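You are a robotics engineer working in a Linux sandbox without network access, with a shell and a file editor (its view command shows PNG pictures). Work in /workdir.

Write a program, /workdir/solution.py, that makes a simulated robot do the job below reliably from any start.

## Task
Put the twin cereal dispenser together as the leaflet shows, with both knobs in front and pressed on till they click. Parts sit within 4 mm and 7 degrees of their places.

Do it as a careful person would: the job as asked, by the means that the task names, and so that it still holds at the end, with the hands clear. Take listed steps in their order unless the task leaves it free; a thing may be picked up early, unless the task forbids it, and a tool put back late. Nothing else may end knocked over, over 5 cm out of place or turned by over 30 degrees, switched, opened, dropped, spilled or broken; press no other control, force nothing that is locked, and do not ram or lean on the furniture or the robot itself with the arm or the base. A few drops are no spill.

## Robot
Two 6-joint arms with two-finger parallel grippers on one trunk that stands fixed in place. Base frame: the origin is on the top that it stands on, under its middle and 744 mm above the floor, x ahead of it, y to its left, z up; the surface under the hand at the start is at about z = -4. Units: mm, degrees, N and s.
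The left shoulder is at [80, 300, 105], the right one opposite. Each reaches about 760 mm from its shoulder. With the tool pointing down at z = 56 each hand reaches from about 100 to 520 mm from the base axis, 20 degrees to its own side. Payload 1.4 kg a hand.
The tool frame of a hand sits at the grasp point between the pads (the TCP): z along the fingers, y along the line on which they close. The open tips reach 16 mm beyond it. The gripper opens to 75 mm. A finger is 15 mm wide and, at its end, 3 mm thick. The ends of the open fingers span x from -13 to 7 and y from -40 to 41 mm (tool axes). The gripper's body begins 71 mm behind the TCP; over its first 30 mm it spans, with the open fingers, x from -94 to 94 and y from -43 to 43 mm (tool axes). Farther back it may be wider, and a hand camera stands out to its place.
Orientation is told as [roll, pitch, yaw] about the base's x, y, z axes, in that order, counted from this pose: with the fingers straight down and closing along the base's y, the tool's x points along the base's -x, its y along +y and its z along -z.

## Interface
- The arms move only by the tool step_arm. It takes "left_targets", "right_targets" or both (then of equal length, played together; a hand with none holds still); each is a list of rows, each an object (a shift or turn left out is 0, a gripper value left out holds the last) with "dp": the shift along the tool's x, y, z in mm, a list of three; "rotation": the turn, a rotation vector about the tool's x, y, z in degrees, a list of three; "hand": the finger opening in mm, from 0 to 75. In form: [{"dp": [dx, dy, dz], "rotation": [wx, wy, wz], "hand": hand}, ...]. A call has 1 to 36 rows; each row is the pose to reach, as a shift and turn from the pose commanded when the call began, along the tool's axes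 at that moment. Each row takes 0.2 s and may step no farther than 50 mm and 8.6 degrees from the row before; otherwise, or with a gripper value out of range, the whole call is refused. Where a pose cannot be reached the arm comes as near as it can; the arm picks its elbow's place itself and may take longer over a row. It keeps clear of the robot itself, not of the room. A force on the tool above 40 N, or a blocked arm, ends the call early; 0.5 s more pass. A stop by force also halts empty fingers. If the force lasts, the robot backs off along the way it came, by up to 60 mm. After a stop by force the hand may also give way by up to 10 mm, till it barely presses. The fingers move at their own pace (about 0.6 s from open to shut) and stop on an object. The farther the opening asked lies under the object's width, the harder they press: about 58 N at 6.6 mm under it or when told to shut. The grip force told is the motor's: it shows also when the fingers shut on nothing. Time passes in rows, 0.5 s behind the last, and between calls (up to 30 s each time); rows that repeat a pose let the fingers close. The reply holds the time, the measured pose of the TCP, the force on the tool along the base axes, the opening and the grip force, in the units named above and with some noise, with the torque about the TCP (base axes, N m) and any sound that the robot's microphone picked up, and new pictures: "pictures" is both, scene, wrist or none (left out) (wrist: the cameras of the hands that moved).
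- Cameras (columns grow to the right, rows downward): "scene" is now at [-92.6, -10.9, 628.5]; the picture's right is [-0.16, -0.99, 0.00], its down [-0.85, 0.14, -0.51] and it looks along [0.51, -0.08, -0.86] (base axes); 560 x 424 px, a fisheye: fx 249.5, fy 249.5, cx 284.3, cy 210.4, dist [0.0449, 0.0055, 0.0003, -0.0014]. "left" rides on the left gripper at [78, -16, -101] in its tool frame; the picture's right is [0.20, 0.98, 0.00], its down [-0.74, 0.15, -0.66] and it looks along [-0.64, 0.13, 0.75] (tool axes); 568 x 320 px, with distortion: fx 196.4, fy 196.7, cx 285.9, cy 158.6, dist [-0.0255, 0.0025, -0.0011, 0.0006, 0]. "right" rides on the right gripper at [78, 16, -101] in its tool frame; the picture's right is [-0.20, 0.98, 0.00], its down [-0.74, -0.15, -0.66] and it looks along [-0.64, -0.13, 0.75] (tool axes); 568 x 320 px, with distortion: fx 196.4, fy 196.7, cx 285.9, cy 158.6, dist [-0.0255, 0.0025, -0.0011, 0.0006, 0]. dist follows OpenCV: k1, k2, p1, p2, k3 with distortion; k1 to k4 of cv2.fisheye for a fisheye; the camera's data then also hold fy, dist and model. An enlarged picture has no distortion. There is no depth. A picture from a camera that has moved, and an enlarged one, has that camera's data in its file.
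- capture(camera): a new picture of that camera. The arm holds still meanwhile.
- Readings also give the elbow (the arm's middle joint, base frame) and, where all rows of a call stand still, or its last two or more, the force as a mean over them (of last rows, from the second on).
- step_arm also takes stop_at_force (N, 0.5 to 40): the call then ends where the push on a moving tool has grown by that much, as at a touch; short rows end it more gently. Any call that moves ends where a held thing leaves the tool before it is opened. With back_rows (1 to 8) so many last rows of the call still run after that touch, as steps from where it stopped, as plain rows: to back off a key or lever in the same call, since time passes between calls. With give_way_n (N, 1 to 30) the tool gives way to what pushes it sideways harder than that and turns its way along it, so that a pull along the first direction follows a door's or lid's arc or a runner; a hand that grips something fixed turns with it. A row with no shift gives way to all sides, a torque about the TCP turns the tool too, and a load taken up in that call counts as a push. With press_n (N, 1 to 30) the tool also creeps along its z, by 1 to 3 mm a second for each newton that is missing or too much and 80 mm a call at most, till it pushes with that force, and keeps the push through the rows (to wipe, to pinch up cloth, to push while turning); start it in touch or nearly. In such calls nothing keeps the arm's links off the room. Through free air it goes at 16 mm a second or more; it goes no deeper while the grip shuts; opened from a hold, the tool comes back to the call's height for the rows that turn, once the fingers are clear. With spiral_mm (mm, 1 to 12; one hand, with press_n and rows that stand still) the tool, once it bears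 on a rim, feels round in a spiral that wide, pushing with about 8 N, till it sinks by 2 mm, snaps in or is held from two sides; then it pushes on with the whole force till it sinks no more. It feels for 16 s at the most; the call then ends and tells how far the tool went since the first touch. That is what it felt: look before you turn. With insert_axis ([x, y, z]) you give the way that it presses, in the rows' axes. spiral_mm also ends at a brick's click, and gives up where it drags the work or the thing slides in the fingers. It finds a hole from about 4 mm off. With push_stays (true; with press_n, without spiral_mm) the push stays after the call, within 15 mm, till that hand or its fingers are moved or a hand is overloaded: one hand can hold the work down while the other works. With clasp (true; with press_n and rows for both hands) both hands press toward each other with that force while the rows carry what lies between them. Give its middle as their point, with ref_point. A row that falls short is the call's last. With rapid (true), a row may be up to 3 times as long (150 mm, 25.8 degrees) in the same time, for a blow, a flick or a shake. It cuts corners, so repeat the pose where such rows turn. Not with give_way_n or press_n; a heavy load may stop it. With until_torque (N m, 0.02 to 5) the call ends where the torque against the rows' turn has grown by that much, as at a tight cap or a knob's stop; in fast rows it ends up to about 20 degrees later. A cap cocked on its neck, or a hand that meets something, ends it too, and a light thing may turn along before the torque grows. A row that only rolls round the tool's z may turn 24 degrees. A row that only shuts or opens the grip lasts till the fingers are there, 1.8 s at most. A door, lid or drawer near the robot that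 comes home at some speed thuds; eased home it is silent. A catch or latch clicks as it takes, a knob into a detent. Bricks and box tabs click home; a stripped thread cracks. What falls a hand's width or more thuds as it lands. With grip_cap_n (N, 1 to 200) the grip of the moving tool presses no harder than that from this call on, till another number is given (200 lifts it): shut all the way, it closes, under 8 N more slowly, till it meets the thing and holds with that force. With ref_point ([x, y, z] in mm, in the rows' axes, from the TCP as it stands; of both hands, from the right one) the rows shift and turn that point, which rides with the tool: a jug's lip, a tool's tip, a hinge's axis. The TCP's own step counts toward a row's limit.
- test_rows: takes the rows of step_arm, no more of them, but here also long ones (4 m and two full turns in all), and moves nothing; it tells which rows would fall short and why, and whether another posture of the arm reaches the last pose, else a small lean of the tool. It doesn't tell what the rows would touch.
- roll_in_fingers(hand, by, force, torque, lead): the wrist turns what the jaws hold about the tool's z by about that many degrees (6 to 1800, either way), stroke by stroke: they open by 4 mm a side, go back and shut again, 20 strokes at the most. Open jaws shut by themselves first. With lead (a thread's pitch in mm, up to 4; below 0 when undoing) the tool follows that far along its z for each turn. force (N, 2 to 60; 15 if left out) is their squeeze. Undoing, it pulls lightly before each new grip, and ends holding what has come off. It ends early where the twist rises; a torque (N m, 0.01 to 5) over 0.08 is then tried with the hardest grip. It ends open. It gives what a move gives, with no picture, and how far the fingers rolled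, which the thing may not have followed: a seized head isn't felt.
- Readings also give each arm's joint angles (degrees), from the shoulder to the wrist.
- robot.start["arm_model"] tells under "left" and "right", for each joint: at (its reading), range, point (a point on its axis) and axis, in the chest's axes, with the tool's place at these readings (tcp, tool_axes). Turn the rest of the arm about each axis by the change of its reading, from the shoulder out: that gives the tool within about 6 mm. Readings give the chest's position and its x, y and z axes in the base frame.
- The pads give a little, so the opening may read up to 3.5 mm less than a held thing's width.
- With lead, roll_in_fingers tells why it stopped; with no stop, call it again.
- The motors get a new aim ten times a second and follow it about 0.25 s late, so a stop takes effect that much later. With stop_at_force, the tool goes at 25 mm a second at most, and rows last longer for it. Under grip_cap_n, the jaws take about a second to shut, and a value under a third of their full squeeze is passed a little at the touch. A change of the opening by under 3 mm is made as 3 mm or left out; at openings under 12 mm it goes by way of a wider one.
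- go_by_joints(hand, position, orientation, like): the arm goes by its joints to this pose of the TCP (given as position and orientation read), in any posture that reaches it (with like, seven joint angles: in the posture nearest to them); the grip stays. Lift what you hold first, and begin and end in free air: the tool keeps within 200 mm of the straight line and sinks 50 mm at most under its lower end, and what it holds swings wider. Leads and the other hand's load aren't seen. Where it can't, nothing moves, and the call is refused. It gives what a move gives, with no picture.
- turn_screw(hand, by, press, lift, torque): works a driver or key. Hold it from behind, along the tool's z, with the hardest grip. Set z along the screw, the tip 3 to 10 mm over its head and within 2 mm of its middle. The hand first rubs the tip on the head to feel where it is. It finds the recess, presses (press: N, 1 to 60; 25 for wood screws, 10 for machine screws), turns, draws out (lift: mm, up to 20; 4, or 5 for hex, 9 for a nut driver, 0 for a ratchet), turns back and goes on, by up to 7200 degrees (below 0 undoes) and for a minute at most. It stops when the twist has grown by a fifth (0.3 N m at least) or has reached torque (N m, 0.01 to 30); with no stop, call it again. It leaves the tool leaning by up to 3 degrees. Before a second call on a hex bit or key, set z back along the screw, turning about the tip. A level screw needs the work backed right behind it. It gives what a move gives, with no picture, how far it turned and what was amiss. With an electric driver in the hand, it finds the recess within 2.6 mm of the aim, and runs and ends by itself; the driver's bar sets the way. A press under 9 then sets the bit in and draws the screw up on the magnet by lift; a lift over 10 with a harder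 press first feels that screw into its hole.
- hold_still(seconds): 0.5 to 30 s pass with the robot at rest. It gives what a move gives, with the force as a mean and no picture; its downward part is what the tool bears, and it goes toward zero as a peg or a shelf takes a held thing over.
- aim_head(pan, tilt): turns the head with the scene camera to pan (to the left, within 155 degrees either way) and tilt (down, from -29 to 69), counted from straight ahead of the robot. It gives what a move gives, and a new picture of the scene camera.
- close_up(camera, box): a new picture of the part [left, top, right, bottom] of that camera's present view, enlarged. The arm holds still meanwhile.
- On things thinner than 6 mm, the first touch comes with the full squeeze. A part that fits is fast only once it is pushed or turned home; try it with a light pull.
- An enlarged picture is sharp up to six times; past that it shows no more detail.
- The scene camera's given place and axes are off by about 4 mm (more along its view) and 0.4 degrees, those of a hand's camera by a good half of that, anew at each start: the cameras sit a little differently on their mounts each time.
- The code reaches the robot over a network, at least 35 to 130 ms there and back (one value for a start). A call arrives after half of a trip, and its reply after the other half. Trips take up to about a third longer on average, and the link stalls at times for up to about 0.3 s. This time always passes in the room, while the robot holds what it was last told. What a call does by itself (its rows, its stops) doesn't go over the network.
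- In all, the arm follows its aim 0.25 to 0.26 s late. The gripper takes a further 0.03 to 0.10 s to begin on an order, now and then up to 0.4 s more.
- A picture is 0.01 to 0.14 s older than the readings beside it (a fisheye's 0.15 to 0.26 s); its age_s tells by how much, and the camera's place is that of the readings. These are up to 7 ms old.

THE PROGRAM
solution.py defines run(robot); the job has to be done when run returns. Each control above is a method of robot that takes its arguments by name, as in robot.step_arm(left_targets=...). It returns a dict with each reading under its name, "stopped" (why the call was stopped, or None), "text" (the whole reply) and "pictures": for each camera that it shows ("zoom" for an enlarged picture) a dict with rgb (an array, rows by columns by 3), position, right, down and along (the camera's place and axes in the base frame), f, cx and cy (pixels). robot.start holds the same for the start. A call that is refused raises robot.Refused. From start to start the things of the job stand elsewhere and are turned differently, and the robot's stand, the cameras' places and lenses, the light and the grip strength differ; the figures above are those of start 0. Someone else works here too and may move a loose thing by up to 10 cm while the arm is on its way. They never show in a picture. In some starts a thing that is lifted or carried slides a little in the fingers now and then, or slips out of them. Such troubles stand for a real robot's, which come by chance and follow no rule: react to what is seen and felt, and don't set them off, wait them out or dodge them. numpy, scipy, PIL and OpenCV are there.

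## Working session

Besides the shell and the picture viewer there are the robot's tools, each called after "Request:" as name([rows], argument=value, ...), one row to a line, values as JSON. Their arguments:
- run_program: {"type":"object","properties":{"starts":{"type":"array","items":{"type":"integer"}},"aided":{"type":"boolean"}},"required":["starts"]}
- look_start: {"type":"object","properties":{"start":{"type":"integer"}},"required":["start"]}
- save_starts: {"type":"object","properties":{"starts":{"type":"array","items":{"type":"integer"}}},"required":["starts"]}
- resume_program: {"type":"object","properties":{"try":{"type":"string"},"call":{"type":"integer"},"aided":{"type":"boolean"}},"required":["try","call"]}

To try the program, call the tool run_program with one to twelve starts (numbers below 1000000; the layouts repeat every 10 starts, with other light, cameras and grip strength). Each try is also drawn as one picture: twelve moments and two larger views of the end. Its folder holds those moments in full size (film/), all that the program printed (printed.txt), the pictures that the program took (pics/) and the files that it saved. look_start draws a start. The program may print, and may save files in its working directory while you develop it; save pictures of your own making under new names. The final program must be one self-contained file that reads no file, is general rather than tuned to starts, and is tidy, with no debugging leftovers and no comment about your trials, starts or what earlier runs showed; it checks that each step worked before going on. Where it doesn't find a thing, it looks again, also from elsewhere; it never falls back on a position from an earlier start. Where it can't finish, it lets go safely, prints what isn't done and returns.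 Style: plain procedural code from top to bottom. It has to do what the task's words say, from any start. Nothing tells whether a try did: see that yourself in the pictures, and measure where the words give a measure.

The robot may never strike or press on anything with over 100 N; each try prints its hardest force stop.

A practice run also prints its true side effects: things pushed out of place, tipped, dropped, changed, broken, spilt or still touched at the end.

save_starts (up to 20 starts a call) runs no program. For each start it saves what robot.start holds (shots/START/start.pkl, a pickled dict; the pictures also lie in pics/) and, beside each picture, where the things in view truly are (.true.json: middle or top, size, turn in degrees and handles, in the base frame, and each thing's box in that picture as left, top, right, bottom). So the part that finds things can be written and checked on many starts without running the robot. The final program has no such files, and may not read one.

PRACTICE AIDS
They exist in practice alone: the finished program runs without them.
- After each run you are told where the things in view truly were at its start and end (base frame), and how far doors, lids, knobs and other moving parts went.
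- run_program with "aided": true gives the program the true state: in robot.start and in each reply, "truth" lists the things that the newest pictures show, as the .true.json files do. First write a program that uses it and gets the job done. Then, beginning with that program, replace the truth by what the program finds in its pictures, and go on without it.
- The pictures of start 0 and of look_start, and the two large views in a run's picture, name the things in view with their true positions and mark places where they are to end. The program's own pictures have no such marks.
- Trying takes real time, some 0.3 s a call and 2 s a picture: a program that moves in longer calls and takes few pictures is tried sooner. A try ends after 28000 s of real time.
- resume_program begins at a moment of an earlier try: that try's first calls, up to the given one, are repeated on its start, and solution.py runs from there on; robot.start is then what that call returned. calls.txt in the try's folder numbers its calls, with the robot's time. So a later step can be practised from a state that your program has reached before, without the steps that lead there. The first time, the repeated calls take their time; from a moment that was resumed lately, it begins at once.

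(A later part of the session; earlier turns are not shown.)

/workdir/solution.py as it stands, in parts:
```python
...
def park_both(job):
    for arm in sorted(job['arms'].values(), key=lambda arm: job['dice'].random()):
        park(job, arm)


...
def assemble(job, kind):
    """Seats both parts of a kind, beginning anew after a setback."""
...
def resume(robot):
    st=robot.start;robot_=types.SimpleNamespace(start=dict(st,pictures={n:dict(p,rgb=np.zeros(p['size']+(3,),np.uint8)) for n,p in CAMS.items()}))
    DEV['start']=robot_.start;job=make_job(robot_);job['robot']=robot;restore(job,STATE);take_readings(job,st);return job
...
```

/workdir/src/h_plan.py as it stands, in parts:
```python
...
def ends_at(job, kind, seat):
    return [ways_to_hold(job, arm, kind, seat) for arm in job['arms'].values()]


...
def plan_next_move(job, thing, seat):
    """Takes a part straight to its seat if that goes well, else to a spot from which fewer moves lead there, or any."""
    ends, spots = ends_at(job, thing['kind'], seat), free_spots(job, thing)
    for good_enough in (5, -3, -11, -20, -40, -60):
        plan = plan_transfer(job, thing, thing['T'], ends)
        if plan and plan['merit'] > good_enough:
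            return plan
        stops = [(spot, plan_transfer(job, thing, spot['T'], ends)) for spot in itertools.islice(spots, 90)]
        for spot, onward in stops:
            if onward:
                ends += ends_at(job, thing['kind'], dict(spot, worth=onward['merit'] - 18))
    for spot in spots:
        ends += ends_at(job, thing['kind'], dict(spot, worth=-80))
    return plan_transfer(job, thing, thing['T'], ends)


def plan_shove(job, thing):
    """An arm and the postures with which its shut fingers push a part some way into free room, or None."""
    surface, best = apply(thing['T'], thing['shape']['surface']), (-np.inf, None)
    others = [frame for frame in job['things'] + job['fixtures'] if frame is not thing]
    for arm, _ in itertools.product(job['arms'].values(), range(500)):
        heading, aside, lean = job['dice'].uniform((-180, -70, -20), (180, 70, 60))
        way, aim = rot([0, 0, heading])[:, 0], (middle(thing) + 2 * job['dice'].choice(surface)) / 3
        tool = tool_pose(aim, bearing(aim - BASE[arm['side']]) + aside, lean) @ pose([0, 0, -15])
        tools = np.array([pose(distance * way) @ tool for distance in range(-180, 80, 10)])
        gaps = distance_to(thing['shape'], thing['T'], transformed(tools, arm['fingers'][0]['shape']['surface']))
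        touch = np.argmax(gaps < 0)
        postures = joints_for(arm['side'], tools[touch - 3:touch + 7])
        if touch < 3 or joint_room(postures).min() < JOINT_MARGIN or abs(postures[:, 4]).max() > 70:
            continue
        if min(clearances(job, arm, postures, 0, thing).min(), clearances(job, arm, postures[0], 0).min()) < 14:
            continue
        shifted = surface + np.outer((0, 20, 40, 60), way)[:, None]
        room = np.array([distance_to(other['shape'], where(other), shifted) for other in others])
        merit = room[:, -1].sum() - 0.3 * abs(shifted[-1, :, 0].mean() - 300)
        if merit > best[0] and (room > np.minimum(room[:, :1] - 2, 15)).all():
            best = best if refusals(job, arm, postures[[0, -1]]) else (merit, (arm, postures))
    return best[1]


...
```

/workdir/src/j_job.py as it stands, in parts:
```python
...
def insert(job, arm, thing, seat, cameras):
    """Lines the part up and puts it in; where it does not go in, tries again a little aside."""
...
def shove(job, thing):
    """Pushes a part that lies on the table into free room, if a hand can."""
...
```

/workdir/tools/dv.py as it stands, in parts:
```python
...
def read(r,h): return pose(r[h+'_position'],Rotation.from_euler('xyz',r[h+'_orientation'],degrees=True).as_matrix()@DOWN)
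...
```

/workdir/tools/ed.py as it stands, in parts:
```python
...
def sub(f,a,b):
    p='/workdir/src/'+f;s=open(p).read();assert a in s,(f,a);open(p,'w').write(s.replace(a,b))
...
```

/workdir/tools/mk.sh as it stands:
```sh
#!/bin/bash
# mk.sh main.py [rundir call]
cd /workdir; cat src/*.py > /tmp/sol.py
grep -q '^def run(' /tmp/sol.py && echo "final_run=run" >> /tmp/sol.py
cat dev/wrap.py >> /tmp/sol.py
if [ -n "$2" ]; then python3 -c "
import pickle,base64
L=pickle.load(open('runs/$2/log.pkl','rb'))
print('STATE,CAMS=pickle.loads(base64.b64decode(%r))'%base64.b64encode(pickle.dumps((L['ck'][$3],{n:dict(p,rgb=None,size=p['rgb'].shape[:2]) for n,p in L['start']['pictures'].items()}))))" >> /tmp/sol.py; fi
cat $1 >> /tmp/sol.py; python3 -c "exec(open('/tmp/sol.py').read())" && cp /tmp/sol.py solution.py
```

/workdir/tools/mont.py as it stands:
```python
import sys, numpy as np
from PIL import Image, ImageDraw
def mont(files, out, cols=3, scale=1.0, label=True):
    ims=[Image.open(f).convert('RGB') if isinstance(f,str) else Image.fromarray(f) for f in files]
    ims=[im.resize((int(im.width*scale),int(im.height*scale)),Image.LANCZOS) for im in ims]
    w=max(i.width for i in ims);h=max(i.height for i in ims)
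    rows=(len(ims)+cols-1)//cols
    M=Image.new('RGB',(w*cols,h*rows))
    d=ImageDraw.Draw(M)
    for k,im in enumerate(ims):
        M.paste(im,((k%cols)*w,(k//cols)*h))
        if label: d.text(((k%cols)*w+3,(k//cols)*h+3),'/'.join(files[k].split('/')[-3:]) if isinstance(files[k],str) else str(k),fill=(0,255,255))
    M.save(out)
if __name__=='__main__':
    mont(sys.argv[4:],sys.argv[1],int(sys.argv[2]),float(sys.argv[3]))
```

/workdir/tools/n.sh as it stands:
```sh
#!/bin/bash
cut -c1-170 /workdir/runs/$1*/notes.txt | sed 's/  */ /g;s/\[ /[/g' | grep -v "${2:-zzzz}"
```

```bash
cd /workdir; cp -r src /tmp/src_shove; cat tools/ed.py; python3 - <<'E'
import sys,re
sys.path.insert(0,'tools')
from ed import *
for f,fn in (('h_plan.py','plan_shove'),('j_job.py','shove')):
    s=open('src/'+f).read()
    s2=re.sub(r'def %s\(.*?\n\n\n(?=def )'%fn,'',s,count=1,flags=re.S)
    assert s2!=s
    open('src/'+f,'w').write(s2)
sub('j_job.py',"        shove(job, thing)\n","")
sub('h_plan.py',"    for spot in spots:\n        ends += ends_at(job, thing['kind'], dict(spot, worth=-80))","    for spot in itertools.islice(spots, 400):\n        ends += ends_at(job, thing['kind'], dict(spot, worth=-80))")
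E
diff -r /tmp/src_shove src | grep -c '^[<>]'; grep -n shove src/*; tools/n.sh 031_start141 'line_up|down|short|watching' | tail -30
```

```text
import re
def sub(f,a,b):
    p='/workdir/src/'+f;s=open(p).read();assert a in s,(f,a);open(p,'w').write(s.replace(a,b))
def redef(f,name,new):
    p='/workdir/src/'+f;s=open(p).read();a=s.index('def '+name+'(');m=re.search(r'\n\n\n(?=\S)',s[a:])
    open(p,'w').write(s[:a]+(new.strip('\n')+(s[a+m.start():] if m else '\n') if new else s[a+m.end():] if m else ''))
39
4830 3058s best_fit hopper 0.18 [476. 588. 55.] 2 [-1. 0. 0.]
4830 3058s best_fit hopper 0.24 [479. 576. 54.] -95 [-1. -0. -0.]
4830 3058s best_fit hopper 0.18 [673. 599. 55.] -167 [-1. -0. 0.]
4830 3058s best_fit hopper 0.24 [675. 598. 51.] 140 [-1. -0. 0.]
4830 3058s best_fit hopper 0.20 [486. 413. 55.] -23 [-1. 0. 0.]
4830 3058s best_fit hopper 0.25 [475. 410. 60.] 142 [-1. 0. -0.]
4830 3058s best_fit hopper 0.14 [160. 258. 150.] 1 [0. 0. -1.]
4830 3058s best_fit hopper 0.14 [158. 251. 150.] -1 [0. 0. -1.]
4830 3058s best_fit hopper 0.18 [381. 515. 150.] 84 [0. 0. -1.]
4830 3058s best_fit hopper 0.38 [376. 518. 155.] 84 [0. 0. -1.]
4830 3058s best_fit hopper 0.21 [587. 587. 150.] 23 [0. 0. -1.]
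4830 3058s best_fit hopper 0.22 [587. 581. 147.] 26 [0. -0. -1.]
4830 3058s best_fit hopper 0.15 [160. 211. 150.] 0 [0. 0. -1.]
4830 3058s best_fit hopper 0.15 [159. 221. 152.] 1 [0. -0. -1.]
4830 3058s best_fit hopper 0.27 [594. 363. 150.] 4 [0. 0. -1.]
4830 3058s best_fit hopper 0.31 [593. 353. 150.] 11 [0. -0. -1.]
4831 3058s best_fit hopper 0.62 [396. -253. 55.] -132 [-1. 0. 0.]
5090 3058s SETBACK a hopper lies so that no hand can take it
5091 3122s EXC Traceback (most recent call last):
 File "solution.py", line 1781, in run
 try: dev_run(robot)
 ~~~~~~~^^^^^^^
 File "solution.py", line 1814, in dev_run
 for kind in('chute','hopper'): assemble(job,kind)
 ~~~~~~~~^^^^^^^^^^
 File "solution.py", line 1699, in assemble
 raise Failure(f'a {kind} could not be seated')
<run_path>.Failure: a hopper could not be seated

5091 3122s real 5157 cpu 1768
```

```bash
cd /workdir; for s in 140 141; do tools/n.sh 031_start$s 'line_up|down|short|watching|best_fit' | grep -E 'CHECK|SETBACK|plan|DROP' | head -24; echo; done; cat dev/wrap.py | head -80
```

```text
54 124s CHECKPOINT chute
66 124s plan chute left 13.00 25.00 [251. 303.] [394. 136. 95.]
92 171s CHECKPOINT lined
102 180s CHECKPOINT chute
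239 199s plan chute left 8.06 0.00 [149. 12.] [205. 42. 0.]
259 259s CHECKPOINT chute
272 268s plan chute left 13.49 25.00 [203. 44.] [374. 8. 95.]
313 337s CHECKPOINT lined
323 347s CHECKPOINT hopper
335 365s plan hopper left 13.03 45.00 [399. -153.] [374. 8. 149.]
353 402s DROP 3 [428. -157. 204.]
353 402s SETBACK the left arm stopped: dev drop
356 408s CHECKPOINT hopper
359 419s SETBACK something is in the way of the left arm
360 422s CHECKPOINT hopper
362 428s SETBACK something is in the way of the left arm
363 430s CHECKPOINT hopper
365 436s SETBACK something is in the way of the left arm
366 438s CHECKPOINT hopper
368 444s SETBACK something is in the way of the left arm
369 447s CHECKPOINT hopper
371 452s SETBACK something is in the way of the left arm
372 455s CHECKPOINT hopper
374 460s SETBACK something is in the way of the left arm

59 126s CHECKPOINT chute
141 126s plan chute left 8.38 7.50 [173. 201.] [184. 101. 0.]
160 175s CHECKPOINT chute
172 181s plan chute left 13.44 25.00 [183. 103.] [360. 163. 95.]
177 196s SETBACK a chute is not where it was
178 198s CHECKPOINT chute
193 204s plan chute left 13.57 25.00 [235. 115.] [360. 164. 95.]
219 266s CHECKPOINT lined
229 276s CHECKPOINT chute
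242 292s plan chute left 12.33 25.00 [227. -52.] [367. 35. 95.]
280 360s CHECKPOINT lined
290 370s CHECKPOINT hopper
302 389s plan hopper right 11.86 52.50 [451. -124.] [367. 35. 149.]
316 416s DROP 11 [396. -128. 155.]
316 416s SETBACK the right arm stopped: dev drop
319 422s CHECKPOINT hopper
557 427s SETBACK a hopper lies so that no hand can take it
558 519s CHECKPOINT hopper
786 519s SETBACK a hopper lies so that no hand can take it
787 611s CHECKPOINT hopper
1002 611s SETBACK a hopper lies so that no hand can take it
1003 703s CHECKPOINT hopper
1218 703s SETBACK a hopper lies so that no hand can take it
1219 795s CHECKPOINT hopper


# ======== DEV
def wrapped(a,p=360.): return (a+p/2)%p-p/2
import pickle,time,traceback,base64,os
np.set_printoptions(precision=2,suppress=True,linewidth=200)
DEV=dict(n=0,t=0,log=[],notes=[],fits=[],ck={},truth=None)
def note(*a):
    DEV['notes'].append('%d %.0fs '%(DEV['n'],DEV['t'])+' '.join('%.2f'%x if isinstance(x,float) else str(x) for x in a))
_call=call
def call(job,control,**k):
    DEV['n']+=1;r=_call(job,control,**k);DEV['t']=r.get('time',DEV['t']);DEV['job']=job
    for p in r.get('pictures',{}).values(): p['n']=DEV['n']
    DEV['log'].append((DEV['n'],control,k,{a:b for a,b in r.items() if a!='pictures'},{h:dict(command=a['command'],angles=a['angles'],sag=a['sag'].copy(),errors=a['errors'].copy()) for h,a in job['arms'].items()}))
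    extra={a:b for a,b in r.items() if 'sound' in a or 'heard' in a}
    if r['stopped'] or extra: note('REPLY',control,r['stopped'],extra)
    return r
def snap(job):
    ev=everything(job);ix=lambda f:next((i for i,g in enumerate(ev) if g is f),None)
    return dict(things=[{**{k:v for k,v in t.items() if k not in('shape','view','parent','seat')},'parent':ix(t['parent'])} for t in job['things']],
        arms={h:{k:(ix(v) if k=='load' else np.copy(v) if isinstance(v,np.ndarray) else v) for k,v in a.items() if k not in('hand','fingers','links')} for h,a in job['arms'].items()},
        cams={n:v['camera']['T'] for n,v in job['cameras'].items()},fix=[(where(f['parent']) if f['parent'] else f['T'],f['shape']['bodies']) for f in job['fixtures']])
def restore(job,s):
    job['things']=[dict({'propped':False,**t},shape=SHAPES[t['kind']]) for t in s['things']];ev=everything(job)
    for t in job['things']: t['parent']=None if t['parent'] is None else ev[t['parent']]
    job['stand']=next((t for t in job['things'] if t['kind']=='stand'),job['stand'])
    for h,a in job['arms'].items():
        a.update({k:np.copy(v) if isinstance(v,np.ndarray) else v for k,v in s['arms'][h].items()});a['load']=None if a['load'] is None else ev[a['load']];place_arm(a)
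    for n,T in s['cams'].items(): job['cameras'][n]['camera']['T']=T
    job['fixtures']=[make_frame(np.eye(4),make_frame(T),make_shape(b,200)) for T,b in s['fix']];job['walls']=job['fixtures'][3:]
def checkpoint(job,name): DEV['ck'][DEV['n']]=snap(job);note('CHECKPOINT',name)
def packview(job,v):
    return dict({k:v[k] for k in('f','fy','cx','cy','dist','model','n') if k in v},cam=next(n for n,c in job['cameras'].items() if c['camera'] is v['camera']),jpg=cv2.imencode('.jpg',np.asarray(v['rgb']),[1,96])[1])
_measure=measure
def measure(job,views,subjects,*a,**k):
    s0=snap(job);H={h:x['hand']['T'] for h,x in job['arms'].items()};T0=subjects[0][0]['T']
    ok=_measure(job,views,subjects,*a,**k)
    DEV['fits'].append(dict(n=DEV['n'],views=[packview(job,v) for v in views],before=s0,after=snap(job),subjects=[(next((i for i,t in enumerate(job['things']) if t is f),None),sp) for f,sp in subjects],ok=ok))
    note('  measure',subjects[0][0]['kind'],ok,float(DEV['found'][0]),'d',offset(T0,subjects[0][0]['T']).round(1),*[(h[0]+str(offset(H[h],x['hand']['T']).round(1))) for h,x in job['arms'].items() if x['hand']['T'] is not H[h]])
    return ok
_fit=fit
def fit(views,frames,free,*a,**k):
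    T0=free[0][0]['T'];r=_fit(views,frames,free,*a,**k);DEV['found']=r[0]
    if free[0][0]['shape'] is None: note('  camfit',r[0],offset(T0,free[0][0]['T']))
    return r
_best_fit=best_fit
def best_fit(job,view,thing,*a):
    r=_best_fit(job,view,thing,*a)
    if view.get('n')==DEV['n']: note('  best_fit',thing['kind'],float(r),thing['T'][:3,3].round(),round(bearing(thing['T'][:,0])),thing['T'][2,:3].round())
    return r
_glide=glide
def glide(job,arm,start,goal,tol):
    n=DEV['n'];_glide(job,arm,start,goal,tol);note('  glide',DEV['n']-n,(arm['hand']['T']-goal)[:3,3],'sag',arm['sag'])
_set_gap=set_gap
def set_gap(job,arm,gap,*a,**k):
    _set_gap(job,arm,gap,*a,**k);note('  gap',gap,arm['gap'])
def vs_truth(job):
    for t in job['robot'].start.get('truth',[])[:11]:
        n=t['name'].split()[-1];G=pose(t['centre'][:2]+[RESTS[n][0][2,3]],[0,0,t['yaw']+90])@pose([9.4 if n=='wheel' else 0,0,0])
        e=min((offset(G,where(x)) for x in job['things'] if x['kind']==n),key=lambda e:norm(e[:3]),default=None)
        if e is None or norm(e[:3])>14 or abs(wrapped(e[5],period(n,RESTS[n][0])))>6: note('WRONG',n,t['centre'],e)
def run(robot):
    t0=time.time()
    try: dev_run(robot)
    except Exception: note('EXC',traceback.format_exc()[-900:])
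    finally:
        note('real %.0f cpu %.0f'%(time.time()-t0,time.process_time()))
        open('notes.txt','w').write('\n'.join(DEV['notes'])+'\n')
        pickle.dump(dict(start=DEV.get('start',robot.start),**{k:DEV[k] for k in('log','fits','ck')}),open('log.pkl','wb'))
        print('\n'.join(l for l in DEV['notes'] if any(w in l for w in('EXC','WRONG')))[-700:])
import types
def resume(robot):
    st=robot.start;robot_=types.SimpleNamespace(start=dict(st,pictures={n:dict(p,rgb=np.zeros(p['size']+(3,),np.uint8)) for n,p in CAMS.items()}))
    DEV['start']=robot_.start;job=make_job(robot_);job['robot']=robot;restore(job,STATE);take_readings(job,st);return job
```

```bash
cd /workdir; cat > dev/m8.py <<'E'
def dev_run(robot):
    job=resume(robot);job['dropped']=['hopper']
    assemble(job,'hopper')
    park_both(job)
E
tools/mk.sh dev/m8.py 031_start140 356 && ls -la solution.py
```

```text
-rw-r--r-- 1 agent agent 112594 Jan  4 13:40 solution.py
```

Request:
resume_program(try="031_start140", call=356)

```text
start 140: the program ran to its end; ended at 604 s after 112 calls; force stops 0; side effects: none; picture: runs/032_start140/film.png
truly, at the start (base frame, mm): dispenser stand middle [381.0, 75.0, 51.0], turned -99.0 degrees; dispenser chute middle [241.0, 307.0, 26.0], turned -138.0 degrees; paddle wheel middle [259.0, 401.0, 15.0], turned -76.0 degrees; cereal hopper middle [442.0, 312.0, 70.0], turned -94.0 degrees; hopper lid middle [459.0, 490.0, 11.0], turned -101.0 degrees; dispenser chute middle [140.0, 16.0, 26.0], turned -61.0 degrees; paddle wheel middle [222.0, -106.0, 15.0], turned -116.0 degrees; cereal hopper middle [389.0, -148.0, 70.0], turned -110.0 degrees; hopper lid middle [394.0, -343.0, 11.0], turned -85.0 degrees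; dispenser knob middle [306.0, 492.0, 11.0], turned -114.0 degrees; dispenser knob middle [233.0, -220.0, 11.0], turned -130.0 degrees; oatmeal box middle [639.0, -340.0, 80.0], turned -102.0 degrees; oatmeal box middle [609.0, -487.0, 80.0], turned -102.0 degrees; cereal dispenser leaflet middle [694.0, 391.0, 127.0], turned -100.0 degrees
truly, at the end (base frame, mm): dispenser stand middle [381.0, 75.0, 51.0], turned -99.0 degrees; dispenser chute middle [384.0, 139.0, 121.0], turned -98.0 degrees; paddle wheel middle [259.0, 401.0, 15.0], turned -76.0 degrees; cereal hopper middle [384.0, 139.0, 219.0], turned -98.0 degrees; hopper lid middle [459.0, 490.0, 11.0], turned -101.0 degrees; dispenser chute middle [364.0, 13.0, 121.0], turned -99.0 degrees; paddle wheel middle [222.0, -106.0, 15.0], turned -116.0 degrees; cereal hopper middle [365.0, 14.0, 219.0], turned -99.0 degrees; hopper lid middle [394.0, -343.0, 11.0], turned -85.0 degrees; dispenser knob middle [306.0, 492.0, 11.0], turned -114.0 degrees; dispenser knob middle [233.0, -220.0, 11.0], turned -130.0 degrees
Trying again: something is in the way of the left arm.
```

```bash
cd /workdir; sed -e 's/    assemble(job,.hopper.)/    for _ in range(4):\n        try:\n            for arm in job["arms"].values(): free_hand(job,arm)\n            if len(free_seats(job,"hopper"))==2: install(job,"hopper")\n        except Setback as s: note("SETBACK",s)/' dev/m8.py > dev/m9.py; cat dev/m9.py; tools/mk.sh dev/m9.py 031_start141 319 && ls -la solution.py
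```

```text
def dev_run(robot):
    job=resume(robot);job['dropped']=['hopper']
    for _ in range(4):
        try:
            for arm in job["arms"].values(): free_hand(job,arm)
            if len(free_seats(job,"hopper"))==2: install(job,"hopper")
        except Setback as s: note("SETBACK",s)
    park_both(job)
-rw-r--r-- 1 agent agent 112797 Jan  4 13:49 solution.py
```

Request:
resume_program(try="031_start141", call=319)

```text
start 141: the program ran to its end; ended at 809 s after 1063 calls; force stops 0; side effects: none; picture: runs/033_start141/film.png
truly, at the start (base frame, mm): dispenser stand middle [370.0, 101.0, 52.0], turned -86.0 degrees; dispenser chute middle [172.0, 202.0, 26.0], turned -105.0 degrees; paddle wheel middle [248.0, 323.0, 16.0], turned -106.0 degrees; cereal hopper middle [398.0, 322.0, 70.0], turned -88.0 degrees; hopper lid middle [380.0, 520.0, 12.0], turned -95.0 degrees; dispenser chute middle [226.0, -50.0, 26.0], turned -79.0 degrees; paddle wheel middle [269.0, -184.0, 16.0], turned -116.0 degrees; cereal hopper middle [451.0, -122.0, 70.0], turned -84.0 degrees; hopper lid middle [517.0, -274.0, 12.0], turned -57.0 degrees; dispenser knob middle [128.0, 442.0, 12.0], turned -88.0 degrees; dispenser knob middle [393.0, -330.0, 12.0], turned -89.0 degrees; cereal dispenser leaflet middle [634.0, 403.0, 128.0], turned -87.0 degrees; oatmeal box middle [733.0, -233.0, 80.0], turned -88.0 degrees; oatmeal box middle [739.0, -383.0, 80.0], turned -88.0 degrees
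truly, at the end (base frame, mm): dispenser stand middle [370.0, 101.0, 52.0], turned -86.0 degrees; dispenser chute middle [359.0, 165.0, 121.0], turned -86.0 degrees; paddle wheel middle [248.0, 323.0, 16.0], turned -106.0 degrees; cereal hopper middle [398.0, 322.0, 70.0], turned -88.0 degrees; hopper lid middle [380.0, 520.0, 12.0], turned -95.0 degrees; dispenser chute middle [366.0, 37.0, 121.0], turned -87.0 degrees; paddle wheel middle [269.0, -184.0, 16.0], turned -116.0 degrees; cereal hopper middle [347.0, -305.0, 50.0], turned -132.0 degrees; hopper lid middle [517.0, -274.0, 12.0], turned -57.0 degrees; dispenser knob middle [128.0, 442.0, 12.0], turned -88.0 degrees; dispenser knob middle [425.0, -377.0, 12.0], turned -90.0 degrees
```

```bash
cd /workdir; tools/n.sh 033_start141 'line_up|down|short|watching|best_fit' | tail -24
```

```text
847 645s best_fit hopper 0.22 [587. 586. 150.] 24 [0. 0. -1.]
847 645s best_fit hopper 0.23 [585. 578. 150.] 27 [0. -0. -1.]
847 645s best_fit hopper 0.21 [608. 555. 150.] 70 [0. 0. -1.]
847 645s best_fit hopper 0.25 [602. 551. 157.] 71 [0. 0. -1.]
847 645s best_fit hopper 0.17 [505. 541. 150.] 85 [-0. 0. -1.]
847 645s best_fit hopper 0.21 [517. 548. 148.] 76 [0. -0. -1.]
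848 645s best_fit hopper 0.60 [397. -252. 55.] -132 [-1. 0. 0.]
849 645s best_fit hopper 0.28 [614. 254. 150.] 11 [0. 0. -1.]
850 645s best_fit hopper 0.26 [620. 246. 150.] -177 [0. 0. -1.]
851 645s best_fit hopper 0.38 [576. 243. 50.] 135 [-1. 0. -0.]
852 645s best_fit hopper 0.24 [606. 252. 150.] -79 [-0. 0. -1.]
853 645s best_fit hopper 0.30 [577. 226. -3.] 6 [0. 0. 1.]
854 645s best_fit hopper 0.32 [390. -259. 55.] -132 [-1. -0. 0.]
855 645s best_fit hopper 0.25 [381. -237. 55.] -133 [-1. -0. 0.]
856 645s best_fit knob 0.28 [297. -161. 17.] -116 [0. 0. 1.]
857 645s best_fit knob 0.17 [377. -46. 17.] 92 [0. 0. 1.]
858 645s best_fit knob 0.24 [290. -377. 17.] 45 [0. 0. 1.]
859 645s best_fit knob 0.26 [609. 200. 17.] -77 [0. 0. 1.]
860 645s best_fit knob 0.18 [580. 177. 17.] 98 [0. 0. 1.]
861 645s best_fit knob 0.22 [84. 192. 17.] 89 [0. 0. 1.]
862 645s best_fit knob 0.21 [45. -41. 17.] 150 [0. 0. 1.]
863 645s best_fit knob 0.19 [598. 180. 17.] 98 [0. 0. 1.]
1063 645s SETBACK a hopper lay so that no hand could take it
1063 645s real 534 cpu 239
```

View /workdir/runs/033_start141/film.png

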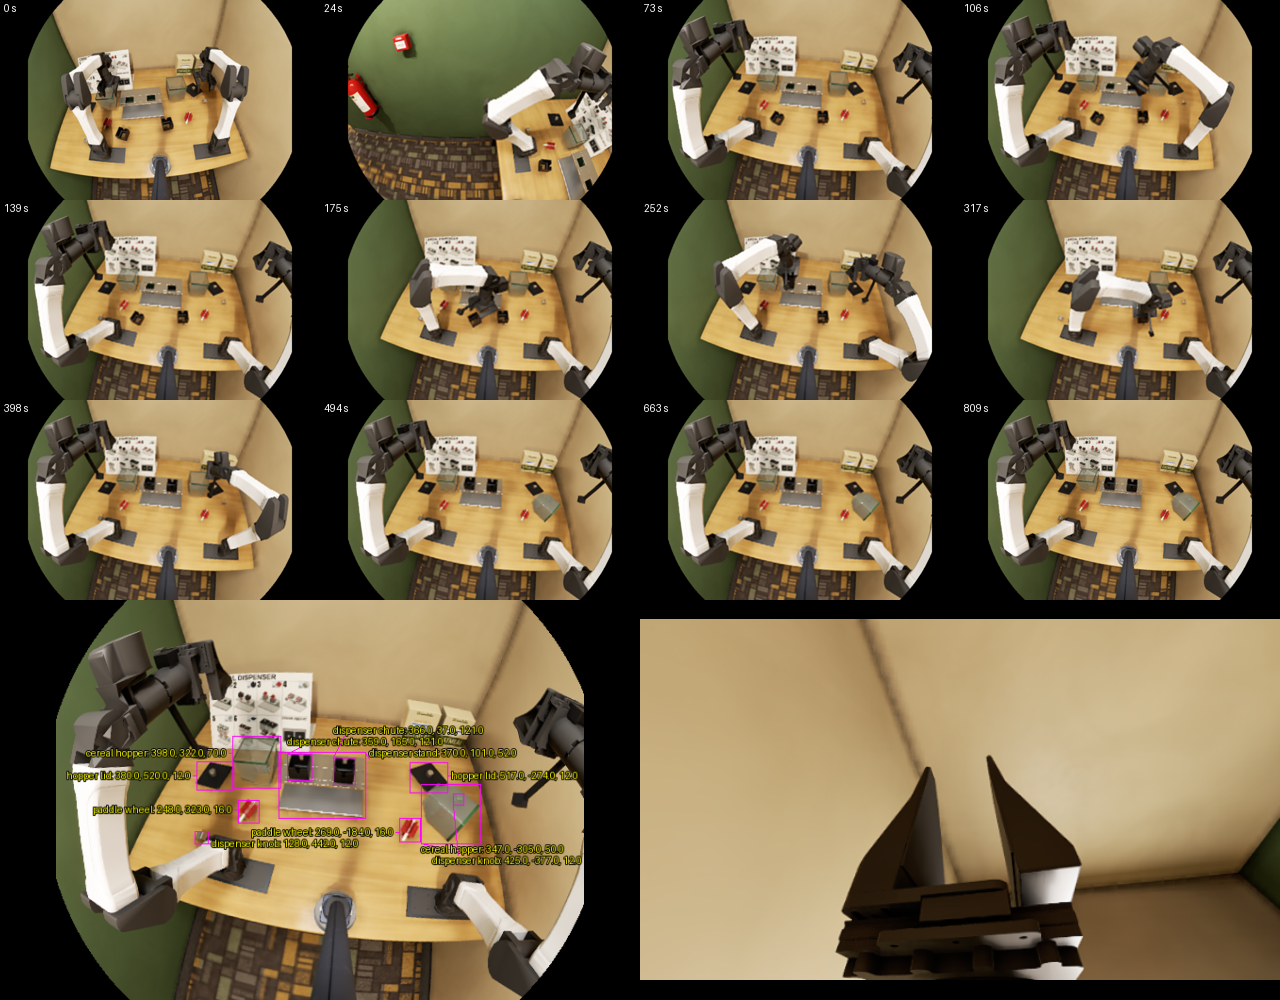

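```bash
cd /workdir; cat tools/dv.py; cat dev/t28.py; tools/n.sh 033_start141 'line_up|down|short|watching' | grep -v best_fit | head -20
```

```text
import pickle,sys,glob,json,time
sys.path.insert(0,'/workdir/tools')
from mont import mont
from PIL import Image
for f in sorted(glob.glob('/workdir/src/*.py')): exec(compile(open(f).read(),f,'exec'))
np.set_printoptions(precision=2,suppress=True,linewidth=200,floatmode='fixed',sign=' ')
def rundir(n): return glob.glob("/workdir/runs/"+("%03d_start%d"%n if isinstance(n,tuple) else f"{int(n):03d}_*"))[0]
def load(n): return pickle.load(open(rundir(n)+'/log.pkl','rb'))
def picfile(f):
    c=json.load(open(f[:-4]+'.json'));c['rgb']=np.array(Image.open(f).convert('RGB'));return c
def draw(view,frames,blockers=(),s=1.0,gamma=.8,crop=None):
    im=cv2.resize(np.asarray(view['rgb']),None,fx=s,fy=s,interpolation=cv2.INTER_CUBIC)
    im=(255*(im/255)**gamma).astype(np.uint8)
    allp=[]
    for fr in frames:
        P,px,n,o=visible_edges(view,fr,blockers)
        for p,oo in zip(px,o):
            q=(p+.5)*s-.5;allp.append(q)
            cv2.circle(im,(int(round(q[0]*16)),int(round(q[1]*16))),14,(0,255,255) if oo else (255,0,255),-1,cv2.LINE_AA,4)
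    if crop and allp:
        c=((np.min(allp,0)+np.max(allp,0))/2).astype(int);x0=max(0,c[0]-crop[0]//2);y0=max(0,c[1]-crop[1]//2)
        im=im[y0:y0+crop[1],x0:x0+crop[0]]
    return im
def read(r,h): return pose(r[h+'_position'],Rotation.from_euler('xyz',r[h+'_orientation'],degrees=True).as_matrix()@DOWN)
def plot(series,W=500,H=330,lines=True):
    im=np.full((H,W,3),255,np.uint8);A=np.vstack([np.c_[x,y] for x,y in series]);lo,hi=A.min(0),A.max(0)+1e-6
    cols=[(255,0,0),(0,150,0),(0,0,255),(200,120,0),(150,0,150),(0,150,150)]
    for k,(x,y) in enumerate(series):
        P=((np.c_[x,y]-lo)/(hi-lo)*[W-20,40-H]+[10,H-20]).astype(np.int32)
        if lines: cv2.polylines(im,[P],False,cols[k%6],1,cv2.LINE_AA)
        for p in P: cv2.circle(im,tuple(int(v) for v in p),2,cols[k%6],-1)
    cv2.putText(im,f'x {lo[0]:.1f}..{hi[0]:.1f} y {lo[1]:.1f}..{hi[1]:.1f}',(20,H-4),0,.45,(0,0,0))
    return im
import types,re
_w=open('/workdir/dev/wrap.py').read();exec(_w[_w.index('def snap'):_w.index('def checkpoint')])
def mkjob(L): return make_job(types.SimpleNamespace(start=L['start']))
def unpack(job,f,when='after'):
    restore(job,f[when])
    return [make_view(dict(v,rgb=cv2.imdecode(v['jpg'],1)),job['cameras'][v['cam']]['camera']) for v in f['views']]
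def showfits(run,ns,out='v/a.png',cols=2,s=1.4,when='after',gamma=.6,raw=False):
    L=load(run);job=mkjob(L);ims=[]
    for n in ns:
        f=[f for f in L['fits'] if f['n']==n][-1]
        for v in unpack(job,f,when): ims.append(draw(v,[] if raw else job['things'],everything(job),s=s*(.8 if v['size'][1]>400 else 1),gamma=gamma))
    mont(ims,out,cols)
def wrapped(a,p=360.): return (a+p/2)%p-p/2
def pic_of(run,n):
    """picture file of call n"""
    rows=[l.split() for l in open(rundir(run)+'/calls.txt')]
    k=sum(r[-1] in('close_up','capture','aim_head') for r in rows if r and r[0].isdigit() and int(r[0])<=n)
    fs=sorted((f for f in glob.glob(rundir(run)+'/pics/*.png') if '/000_' not in f),key=lambda f:int(f.split('/')[-1].split('_')[0]))
    return fs[k-1]
exec(open('tools/dv.py').read())
refusals=lambda *a:0
def scenes(count):
    rng=np.random.default_rng(0)
    for s in (220,221,222,223,225,226,227,249):
        L=load((25,s));job=mkjob(L)
        n=next(int(l.split()[0]) for l in open(rundir((25,s))+'/notes.txt') if 'CHECKPOINT hopper' in l)
        k=0
        while k<count:
            restore(job,L['ck'][n]);job['walls']=job['fixtures'][3:]
            th=loose_parts(job,'hopper')[k%2];c=th['T'][:3,3]+[*rng.normal(0,90,2),0]
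            th['T']=pose(c,[0,0,rng.uniform(0,360)])@RESTS['hopper'][1];S=apply(th['T'],th['shape']['surface'])
            if inside([t for t in job['things'] if t is not th]+job['walls'][1:],S).any() or inside(job['walls'],S,40).any(): continue
            k+=1;correct_walls(job,th);yield s,job,th
def starts_ok(job,th):
    a=b=0
    for arm in job['arms'].values():
        for turn in SYMMETRIES['hopper']:
            e=ways_to_hold(job,arm,'hopper',make_frame(th['T']@turn));ks=np.flatnonzero(np.isfinite(e['merit']));a+=len(ks)
            b+=sum(free_room(job,th,e,k)>=3.5 for k in ks)
    return a,b
if __name__=='__main__':
  tot=bad=0
  for s,job,th in scenes(12):
    a,b=starts_ok(job,th);tot+=1
    if not b:
        bad+=1;W=job['fixtures'];o=[]
        for drop in (W[3:4],W[4:],[job['stand']]+[t for t in job['things'] if t['parent']],loose_parts(job,'lid')):
            j=dict(job,fixtures=[f for f in W if not any(f is d for d in drop)],things=[f for f in job['things'] if not any(f is d for d in drop)]);o.append(starts_ok(j,th)[1])
        print(s,middle(th)[:2].round(),round(bearing(th['T'][:,2])),'reach',a,'w/o back,side,stand,lid',*o)
  print(bad,tot)
312 428s SETBACK a hopper lay so that no hand could take it
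621 428s plan hopper right -35.51 90.00 [388. -256.] [185. 46. 150.]
623 621s measure hopper True 0.43 d [0. -0.9 -0.3 -0. -0. -0. ] r[2.4 -2. -1.8 -0.3 -0.3 0.6]
625 627s glide 2 [1.07 -0.18 1.01] sag [0.09 0.05 -0.27 0.09 0.15 0.02]
626 627s measure hopper True 0.43 d [0. 0.2 0.3 -0.1 -0. -0. ] r[0.7 1. 1.5 -0.2 0.1 -0.1]
627 630s glide 1 [0.36 0.68 -0.47] sag [0.03 0.08 -0.39 0.32 0.23 0.05]
628 630s measure hopper True 0.42 d [0. 0.2 0. -0. -0. -0. ] r[-0.4 -0.6 -1.1 0.1 -0.1 0.1]
629 632s gap 0 66.80
630 634s REPLY step_arm stopped in row 8 (right hand): the held thing left the tool; the commanded pose is now the measured one {}
630 634s SETBACK the right arm stopped: stopped in row 8 (right hand): the held thing left the tool; the commanded pose is now the measured one
631 635s gap 35.00 34.90
838 645s SETBACK a hopper lay so that no hand could take it
1063 645s SETBACK a hopper lay so that no hand could take it
1063 645s real 534 cpu 239
```

```bash
cd /workdir; cat src/g_find.py
```

```text
# ---------------------------------------------------------------- finding things

TABLE_X, TABLE_Y = (40, 660), (-500, 740)
FLAT_TOPPED = ('stand', 'lid')
RECOGNISED, CERTAIN = 0.35, 0.5


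def cells_of(view, points):
    """Row and column of the pixel that each point falls on, or of the nearest border pixel."""
    pixels = np.clip(project(view, points) + 0.5, 0, view['size'] - 1).astype(int)
    return pixels[..., 1], pixels[..., 0]


def uncovered(view, frames):
    """Mask of the picture without its border and without what the frames' shapes cover."""
    mask = np.zeros(view['size'][::-1], np.uint8)
    mask[2:-2, 2:-2] = 1
    for frame in frames:
        for body in frame['shape']['bodies']:
            corners = apply(where(frame), body)
            if apply(inv(where(view['camera'])), corners)[:, 2].min() > 20:
                cv2.fillConvexPoly(mask, cv2.convexHull(project(view, corners).astype(np.int32)), 0)
    return cv2.erode(mask, np.ones((5, 5))) > 0


def has_colour_of(view, kind):
    """Mask of the pixels whose colour, compared with the table's, may be that of this kind."""
    spots = box(range(140, 500, 15), range(-380, 620, 15), (0,))
    table = np.median(view['smooth'][cells_of(view, spots[in_picture(view, project(view, spots))])], axis=0)
    red, green, blue = ((view['smooth'] + 4) / (table + 4)).transpose(2, 0, 1)
    if kind == 'table':
        return (red > 0.5) & (abs(green / red - 0.95) < 0.17) & (blue < 1.3 * red)
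    if kind == 'wheel':
        return (green < 0.6 * red) & (red > 0.2)
    return green < 0.5 if kind in ('chute', 'lid') else green > 0.3


def edge_maps(view, reach):
    """For 16 directions: how much more of an edge there is near each pixel than in other directions."""
    gx, gy = view['slopes']
    maps = []
    for angle in np.float32(np.arange(16) * np.pi / 16):
        c, s = np.cos(angle), np.sin(angle)
        power = np.clip(norm(gx * c + gy * s, axis=2) - 2.5 * norm(gx * s - gy * c, axis=2), 0, None)
        near = cv2.dilate(power ** 2 / (power ** 2 + 0.012 ** 2), np.ones((2 * reach + 1,) * 2))
        maps.append(cv2.GaussianBlur(near, (0, 0), 0.5 * reach))
    return np.array(maps) - np.mean(maps, axis=0)


def period(kind, rest):
    """After how many degrees of turning on the table a part looks the same again."""
    return 360 / sum(np.allclose((rest @ turn)[2], rest[2], atol=0.01) for turn in SYMMETRIES[kind])


def on_table(thing, shift, turn, rise=0):
    """The spread of a thing that slides and turns on the table, and tilts if it lies propped, in its own axes."""
    tilt = 4 * thing['propped']
    return np.kron(np.eye(2), thing['T'][:3, :3].T) @ np.diag([shift, shift, rise + 0.7 * tilt, tilt, tilt, turn])


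def inside(frames, points, depth=0):
    """Which points lie deeper than this in one of the frames' shapes."""
    depths = [depth_in(frame['shape']['solids'], apply(inv(where(frame)), points)) for frame in frames]
    return np.max(depths, axis=0) > depth


def spots_in_view(job, view, radius, level, height):
    """A grid of spots on the table, or on the flat tops at this level; for a hand's camera only those near it."""
    spots = box(np.arange(*TABLE_X, radius / 11), np.arange(*TABLE_Y, radius / 11), (0,))
    if level:
        tops = [thing for thing in job['things'] if thing['kind'] in FLAT_TOPPED]
        spots = spots[inside(tops, spots + [0, 0, level - 4])]
    if view['camera']['parent']:
        spots = spots[norm(spots - where(view['camera'])[:3, 3], axis=1) < 600]
    spots = spots[~inside(job['fixtures'], spots + [0, 0, 100], radius / 2)]
    return spots[in_picture(view, project(view, spots + [0, 0, height]))]


def outline_scores(view, maps, kind, rest, spots):
    """For each heading, the spot of a small patch where a kind's outline best meets the edges, with its score."""
    for heading in np.arange(0, period(kind, rest), 15 if kind == 'knob' else 7.5):
        probe = make_thing(kind, pose(spots.mean(0), [0, 0, heading]) @ rest)
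        points, _, normals, _ = visible_edges(view, probe)
        if len(points) >= 30:
            few = np.linspace(0, len(points) - 1, 100).astype(int)
            bins = np.round(bearing(normals[few].T) * 16 / 180).astype(int) % 16
            scores = maps[(bins, *cells_of(view, points[few] + (spots - spots.mean(0))[:, None]))].mean(1)
            yield scores.max(), pose(spots[scores.argmax()], [0, 0, heading])


def likely_spots(job, view, kind, rest):
    """Tries a kind's outline, in one way of resting, wherever the colours allow it; gives scores and spots."""
    surface = apply(rest, SHAPES[kind]['surface'])
    radius, level = max(33.0, norm(surface[:, :2], axis=1).max()), round(surface[:, 2].min())
    grid = spots_in_view(job, view, radius, level, surface[:, 2].mean())
    if len(grid) < 20:
        return []
    free = uncovered(view, [frame for frame in everything(job) if not level or frame.get('kind') not in FLAT_TOPPED])
    coloured, bare = (free & has_colour_of(view, what) for what in (kind, 'table'))
    scale = view['f'] / norm(grid.mean(0) - where(view['camera'])[:3, 3])
    maps = free * edge_maps(view, max(1, round(0.6 * radius / 11 * scale)))
    edgy, results = maps.max(0), []
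    patch = np.unique(grid // (20 * radius / 11), axis=0, return_inverse=True)[1].ravel()
    for spots in (grid[patch == k] for k in np.unique(patch)):
        cells = cells_of(view, spots[:, None] + surface[::len(surface) // 40])
        shown = np.maximum(free[cells].mean(1), 0.6)
        spots = spots[(coloured[cells].mean(1) > 0.35 * shown) & (edgy[cells].mean(1) > 0.18 * shown)]
        if not level:
            beside = cells_of(view, spots[:, None] + ring(radius + 14, 8, 16))
            spots = spots[bare[beside].sum(1) > (0.6 if kind == 'knob' else 0.3) * free[beside].sum(1)]
        if len(spots):
            results += outline_scores(view, maps, kind, rest, spots)
    return sorted(results, key=lambda result: -result[0])


def likeness(job, view, thing):
    """The share of a thing's edges that the view shows, averaged so that all sides of it have to show.

    Hoppers and knobs have many faint edges and get an allowance, a knob as far as it glints.
    """
    points, pixels, normals, outline = visible_edges(view, thing, everything(job))
    kind, surface = thing['kind'], thing['shape']['surface']
    if len(points) < 4 or (kind != 'stand' and inside([job['stand']], apply(where(thing), surface), 4).any()):
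        return 0.0
    unit = precision(view, points)
    places, strength = edges_nearby(view, pixels, normals, max(5, int(4 * unit.mean())))
    match = (strength * np.exp(-0.5 * (places / unit / 1.2) ** 2)).max(1)
    weights = np.where(outline, 1.0, 0.6) * np.clip(ring(1, 0, 12)[:, :2] @ normals.T, 0, None) ** 4
    within = view['smooth'][cells_of(view, apply(where(thing), 0.7 * surface))].mean(1)
    glint = np.mean(abs(within - np.median(within))) / (within.mean() + 25)
    if_hidden, allowance = {'knob': (0.12, min(1.4 * glint, 0.09)), 'hopper': (0.22, 0.06)}.get(kind, (0.28, 0))
    sides = (weights @ match + 2.5 * if_hidden) / (weights.sum(1) + 2.5)
    return np.exp(np.log(sides + 0.05).mean()) - 0.05 + allowance


def best_fit(job, view, thing, poses, *spread):
    """Fits a thing from each pose, a round part also end for end; leaves it at its best likeness, and gives that."""
    results, tries = [], 150 if thing['kind'] == 'stand' else 40
    for T in poses:
        thing['T'] = T
        for turn in turns(2 if thing['kind'] in ROUND else 1, (0, 0, 1)):
            thing['T'] = thing['T'] @ turn
            fit([view], [thing], [(thing, on_table(thing, *spread))], everything(job), tries)
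            results.append((likeness(job, view, thing), thing['T']))
    share, thing['T'] = max(results, key=lambda result: result[0])
    return share


def is_apart(thing, others, distance):
    return all(norm((middle(other) - middle(thing)) * [1, 1, 0.5]) > distance for other in others)


def candidates(job, views, kind, rests, levels):
    """What may be things of a kind in the views, the likeliest first, each with the spot that it rests on."""
    size, results = np.ptp(SHAPES[kind]['corners'], axis=0)[:2].max(), []
    for view, rest, level in itertools.product(views, rests, levels):
        tried, raised = [], pose([0, 0, level]) @ rest
        for score, spot in likely_spots(job, view, kind, raised):
            is_new = all(norm(spot[:3, 3] - other[:3, 3]) > min(size / 3, 28) for other in tried)
            if is_new and len(tried) < (2 if level else 5):
                tried.append(spot)
                for propped in {False, kind in job['dropped']}:
                    thing = make_thing(kind, spot @ raised, propped)
                    share = best_fit(job, view, thing, [thing['T']], 2 + size / 50, 4)
                    letdowns = sum(norm(middle(thing) - point) < 15 for point in job['doubtful'])
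                    thing['doubt'] = 0.12 * propped + 0.08 * min(letdowns, 2)
                    results.append((score + share - thing['doubt'], thing, thing['T'] @ inv(rest)))
    return [result[1:] for result in sorted(results, key=lambda result: -result[0])]


def search(job, views, name, kind, count, rests, levels=(0,)):
    """Up to so many things of a kind that the views show, each checked in an enlarged picture."""
    apart, checked, found = np.ptp(SHAPES[kind]['corners'], axis=0)[:2].max() / 2 + 15, [], []
    for thing, spot in candidates(job, views, kind, rests, levels):
        certain = [other for other in checked if other['share'] > CERTAIN]
        if len(certain) >= count or len(checked) >= 8:
            break
        if is_apart(thing, job['things'] + certain, apart) and is_apart(thing, checked, 6):
            thing['view'] = take_view(job, name, extent(thing, 12))
            poses = [spot @ pose(turn=[0, 0, heading]) @ rest for rest in rests
                     for heading in np.arange(0, period(kind, rest), 30 if kind == 'knob' else 90)]
            spread = (7, 2, 8) if kind == 'stand' else (4, 6)
            thing['share'] = best_fit(job, thing['view'], thing, poses, *spread) - thing['doubt']
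            checked.append(thing)
    for thing in sorted(checked, key=lambda thing: -thing['share']):
        if thing['share'] > RECOGNISED and is_apart(thing, found, apart):
            found.append(thing)
    return found[:count]


def survey(job):
    """Enlarged pictures of the table's right, middle and left from the head."""
    return [take_view(job, 'scene', box((110, 560), (y - 210, y + 210), (0, 100))) for y in (-240, 110, 470)]


def clearest_line(job, views, T, offsets, span):
    """Of the lines along a pose's y at these offsets along its x: the best edge's strength and offset."""
    points = apply(T, box(offsets, np.linspace(*span, 60), (0,))).reshape(len(offsets), 60, 3)
    strength = 0
    for view in views:
        pixels = project(view, points)
        run = np.gradient(pixels, axis=1)
        run /= norm(run, axis=2, keepdims=True) + 1e-9
        gx, gy = (sample(slope, pixels) for slope in view['slopes'])
        across = norm(gx * run[..., 1:] - gy * run[..., :1], axis=2)
        power = np.clip(across - 3 * norm(gx * run[..., :1] + gy * run[..., 1:], axis=2), 0, None)
        ahead = (points - view['position']) @ view['along'] > 0.5 * norm(points - view['position'], axis=2)
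        shown = ahead & view['free'][cells_of(view, points)]
        strength = strength + (shown * power ** 2 / (power ** 2 + 0.03 ** 2)).sum(1)
    return strength.max(), offsets[strength.argmax()]


def table_outline(job, views):
    """The table's heading as a pose, and in its axes the near, right and left edge."""
    views = [dict(view, free=uncovered(view, everything(job))) for view in views]
    behind, beside = np.arange(-250, 0, 2), np.arange(420, 1100, 2)
    (_, near), heading = max((clearest_line(job, views, pose(turn=[0, 0, heading]), behind, (-450, 600)), heading)
                             for heading in np.arange(-30, 30, 0.4))
    right, left = (clearest_line(job, views, pose(turn=[0, 0, heading + 90]), sign * beside, (-near - 500, -near))[1]
                   for sign in (-1, 1))
    return pose(turn=[0, 0, heading]), near, right, left
```

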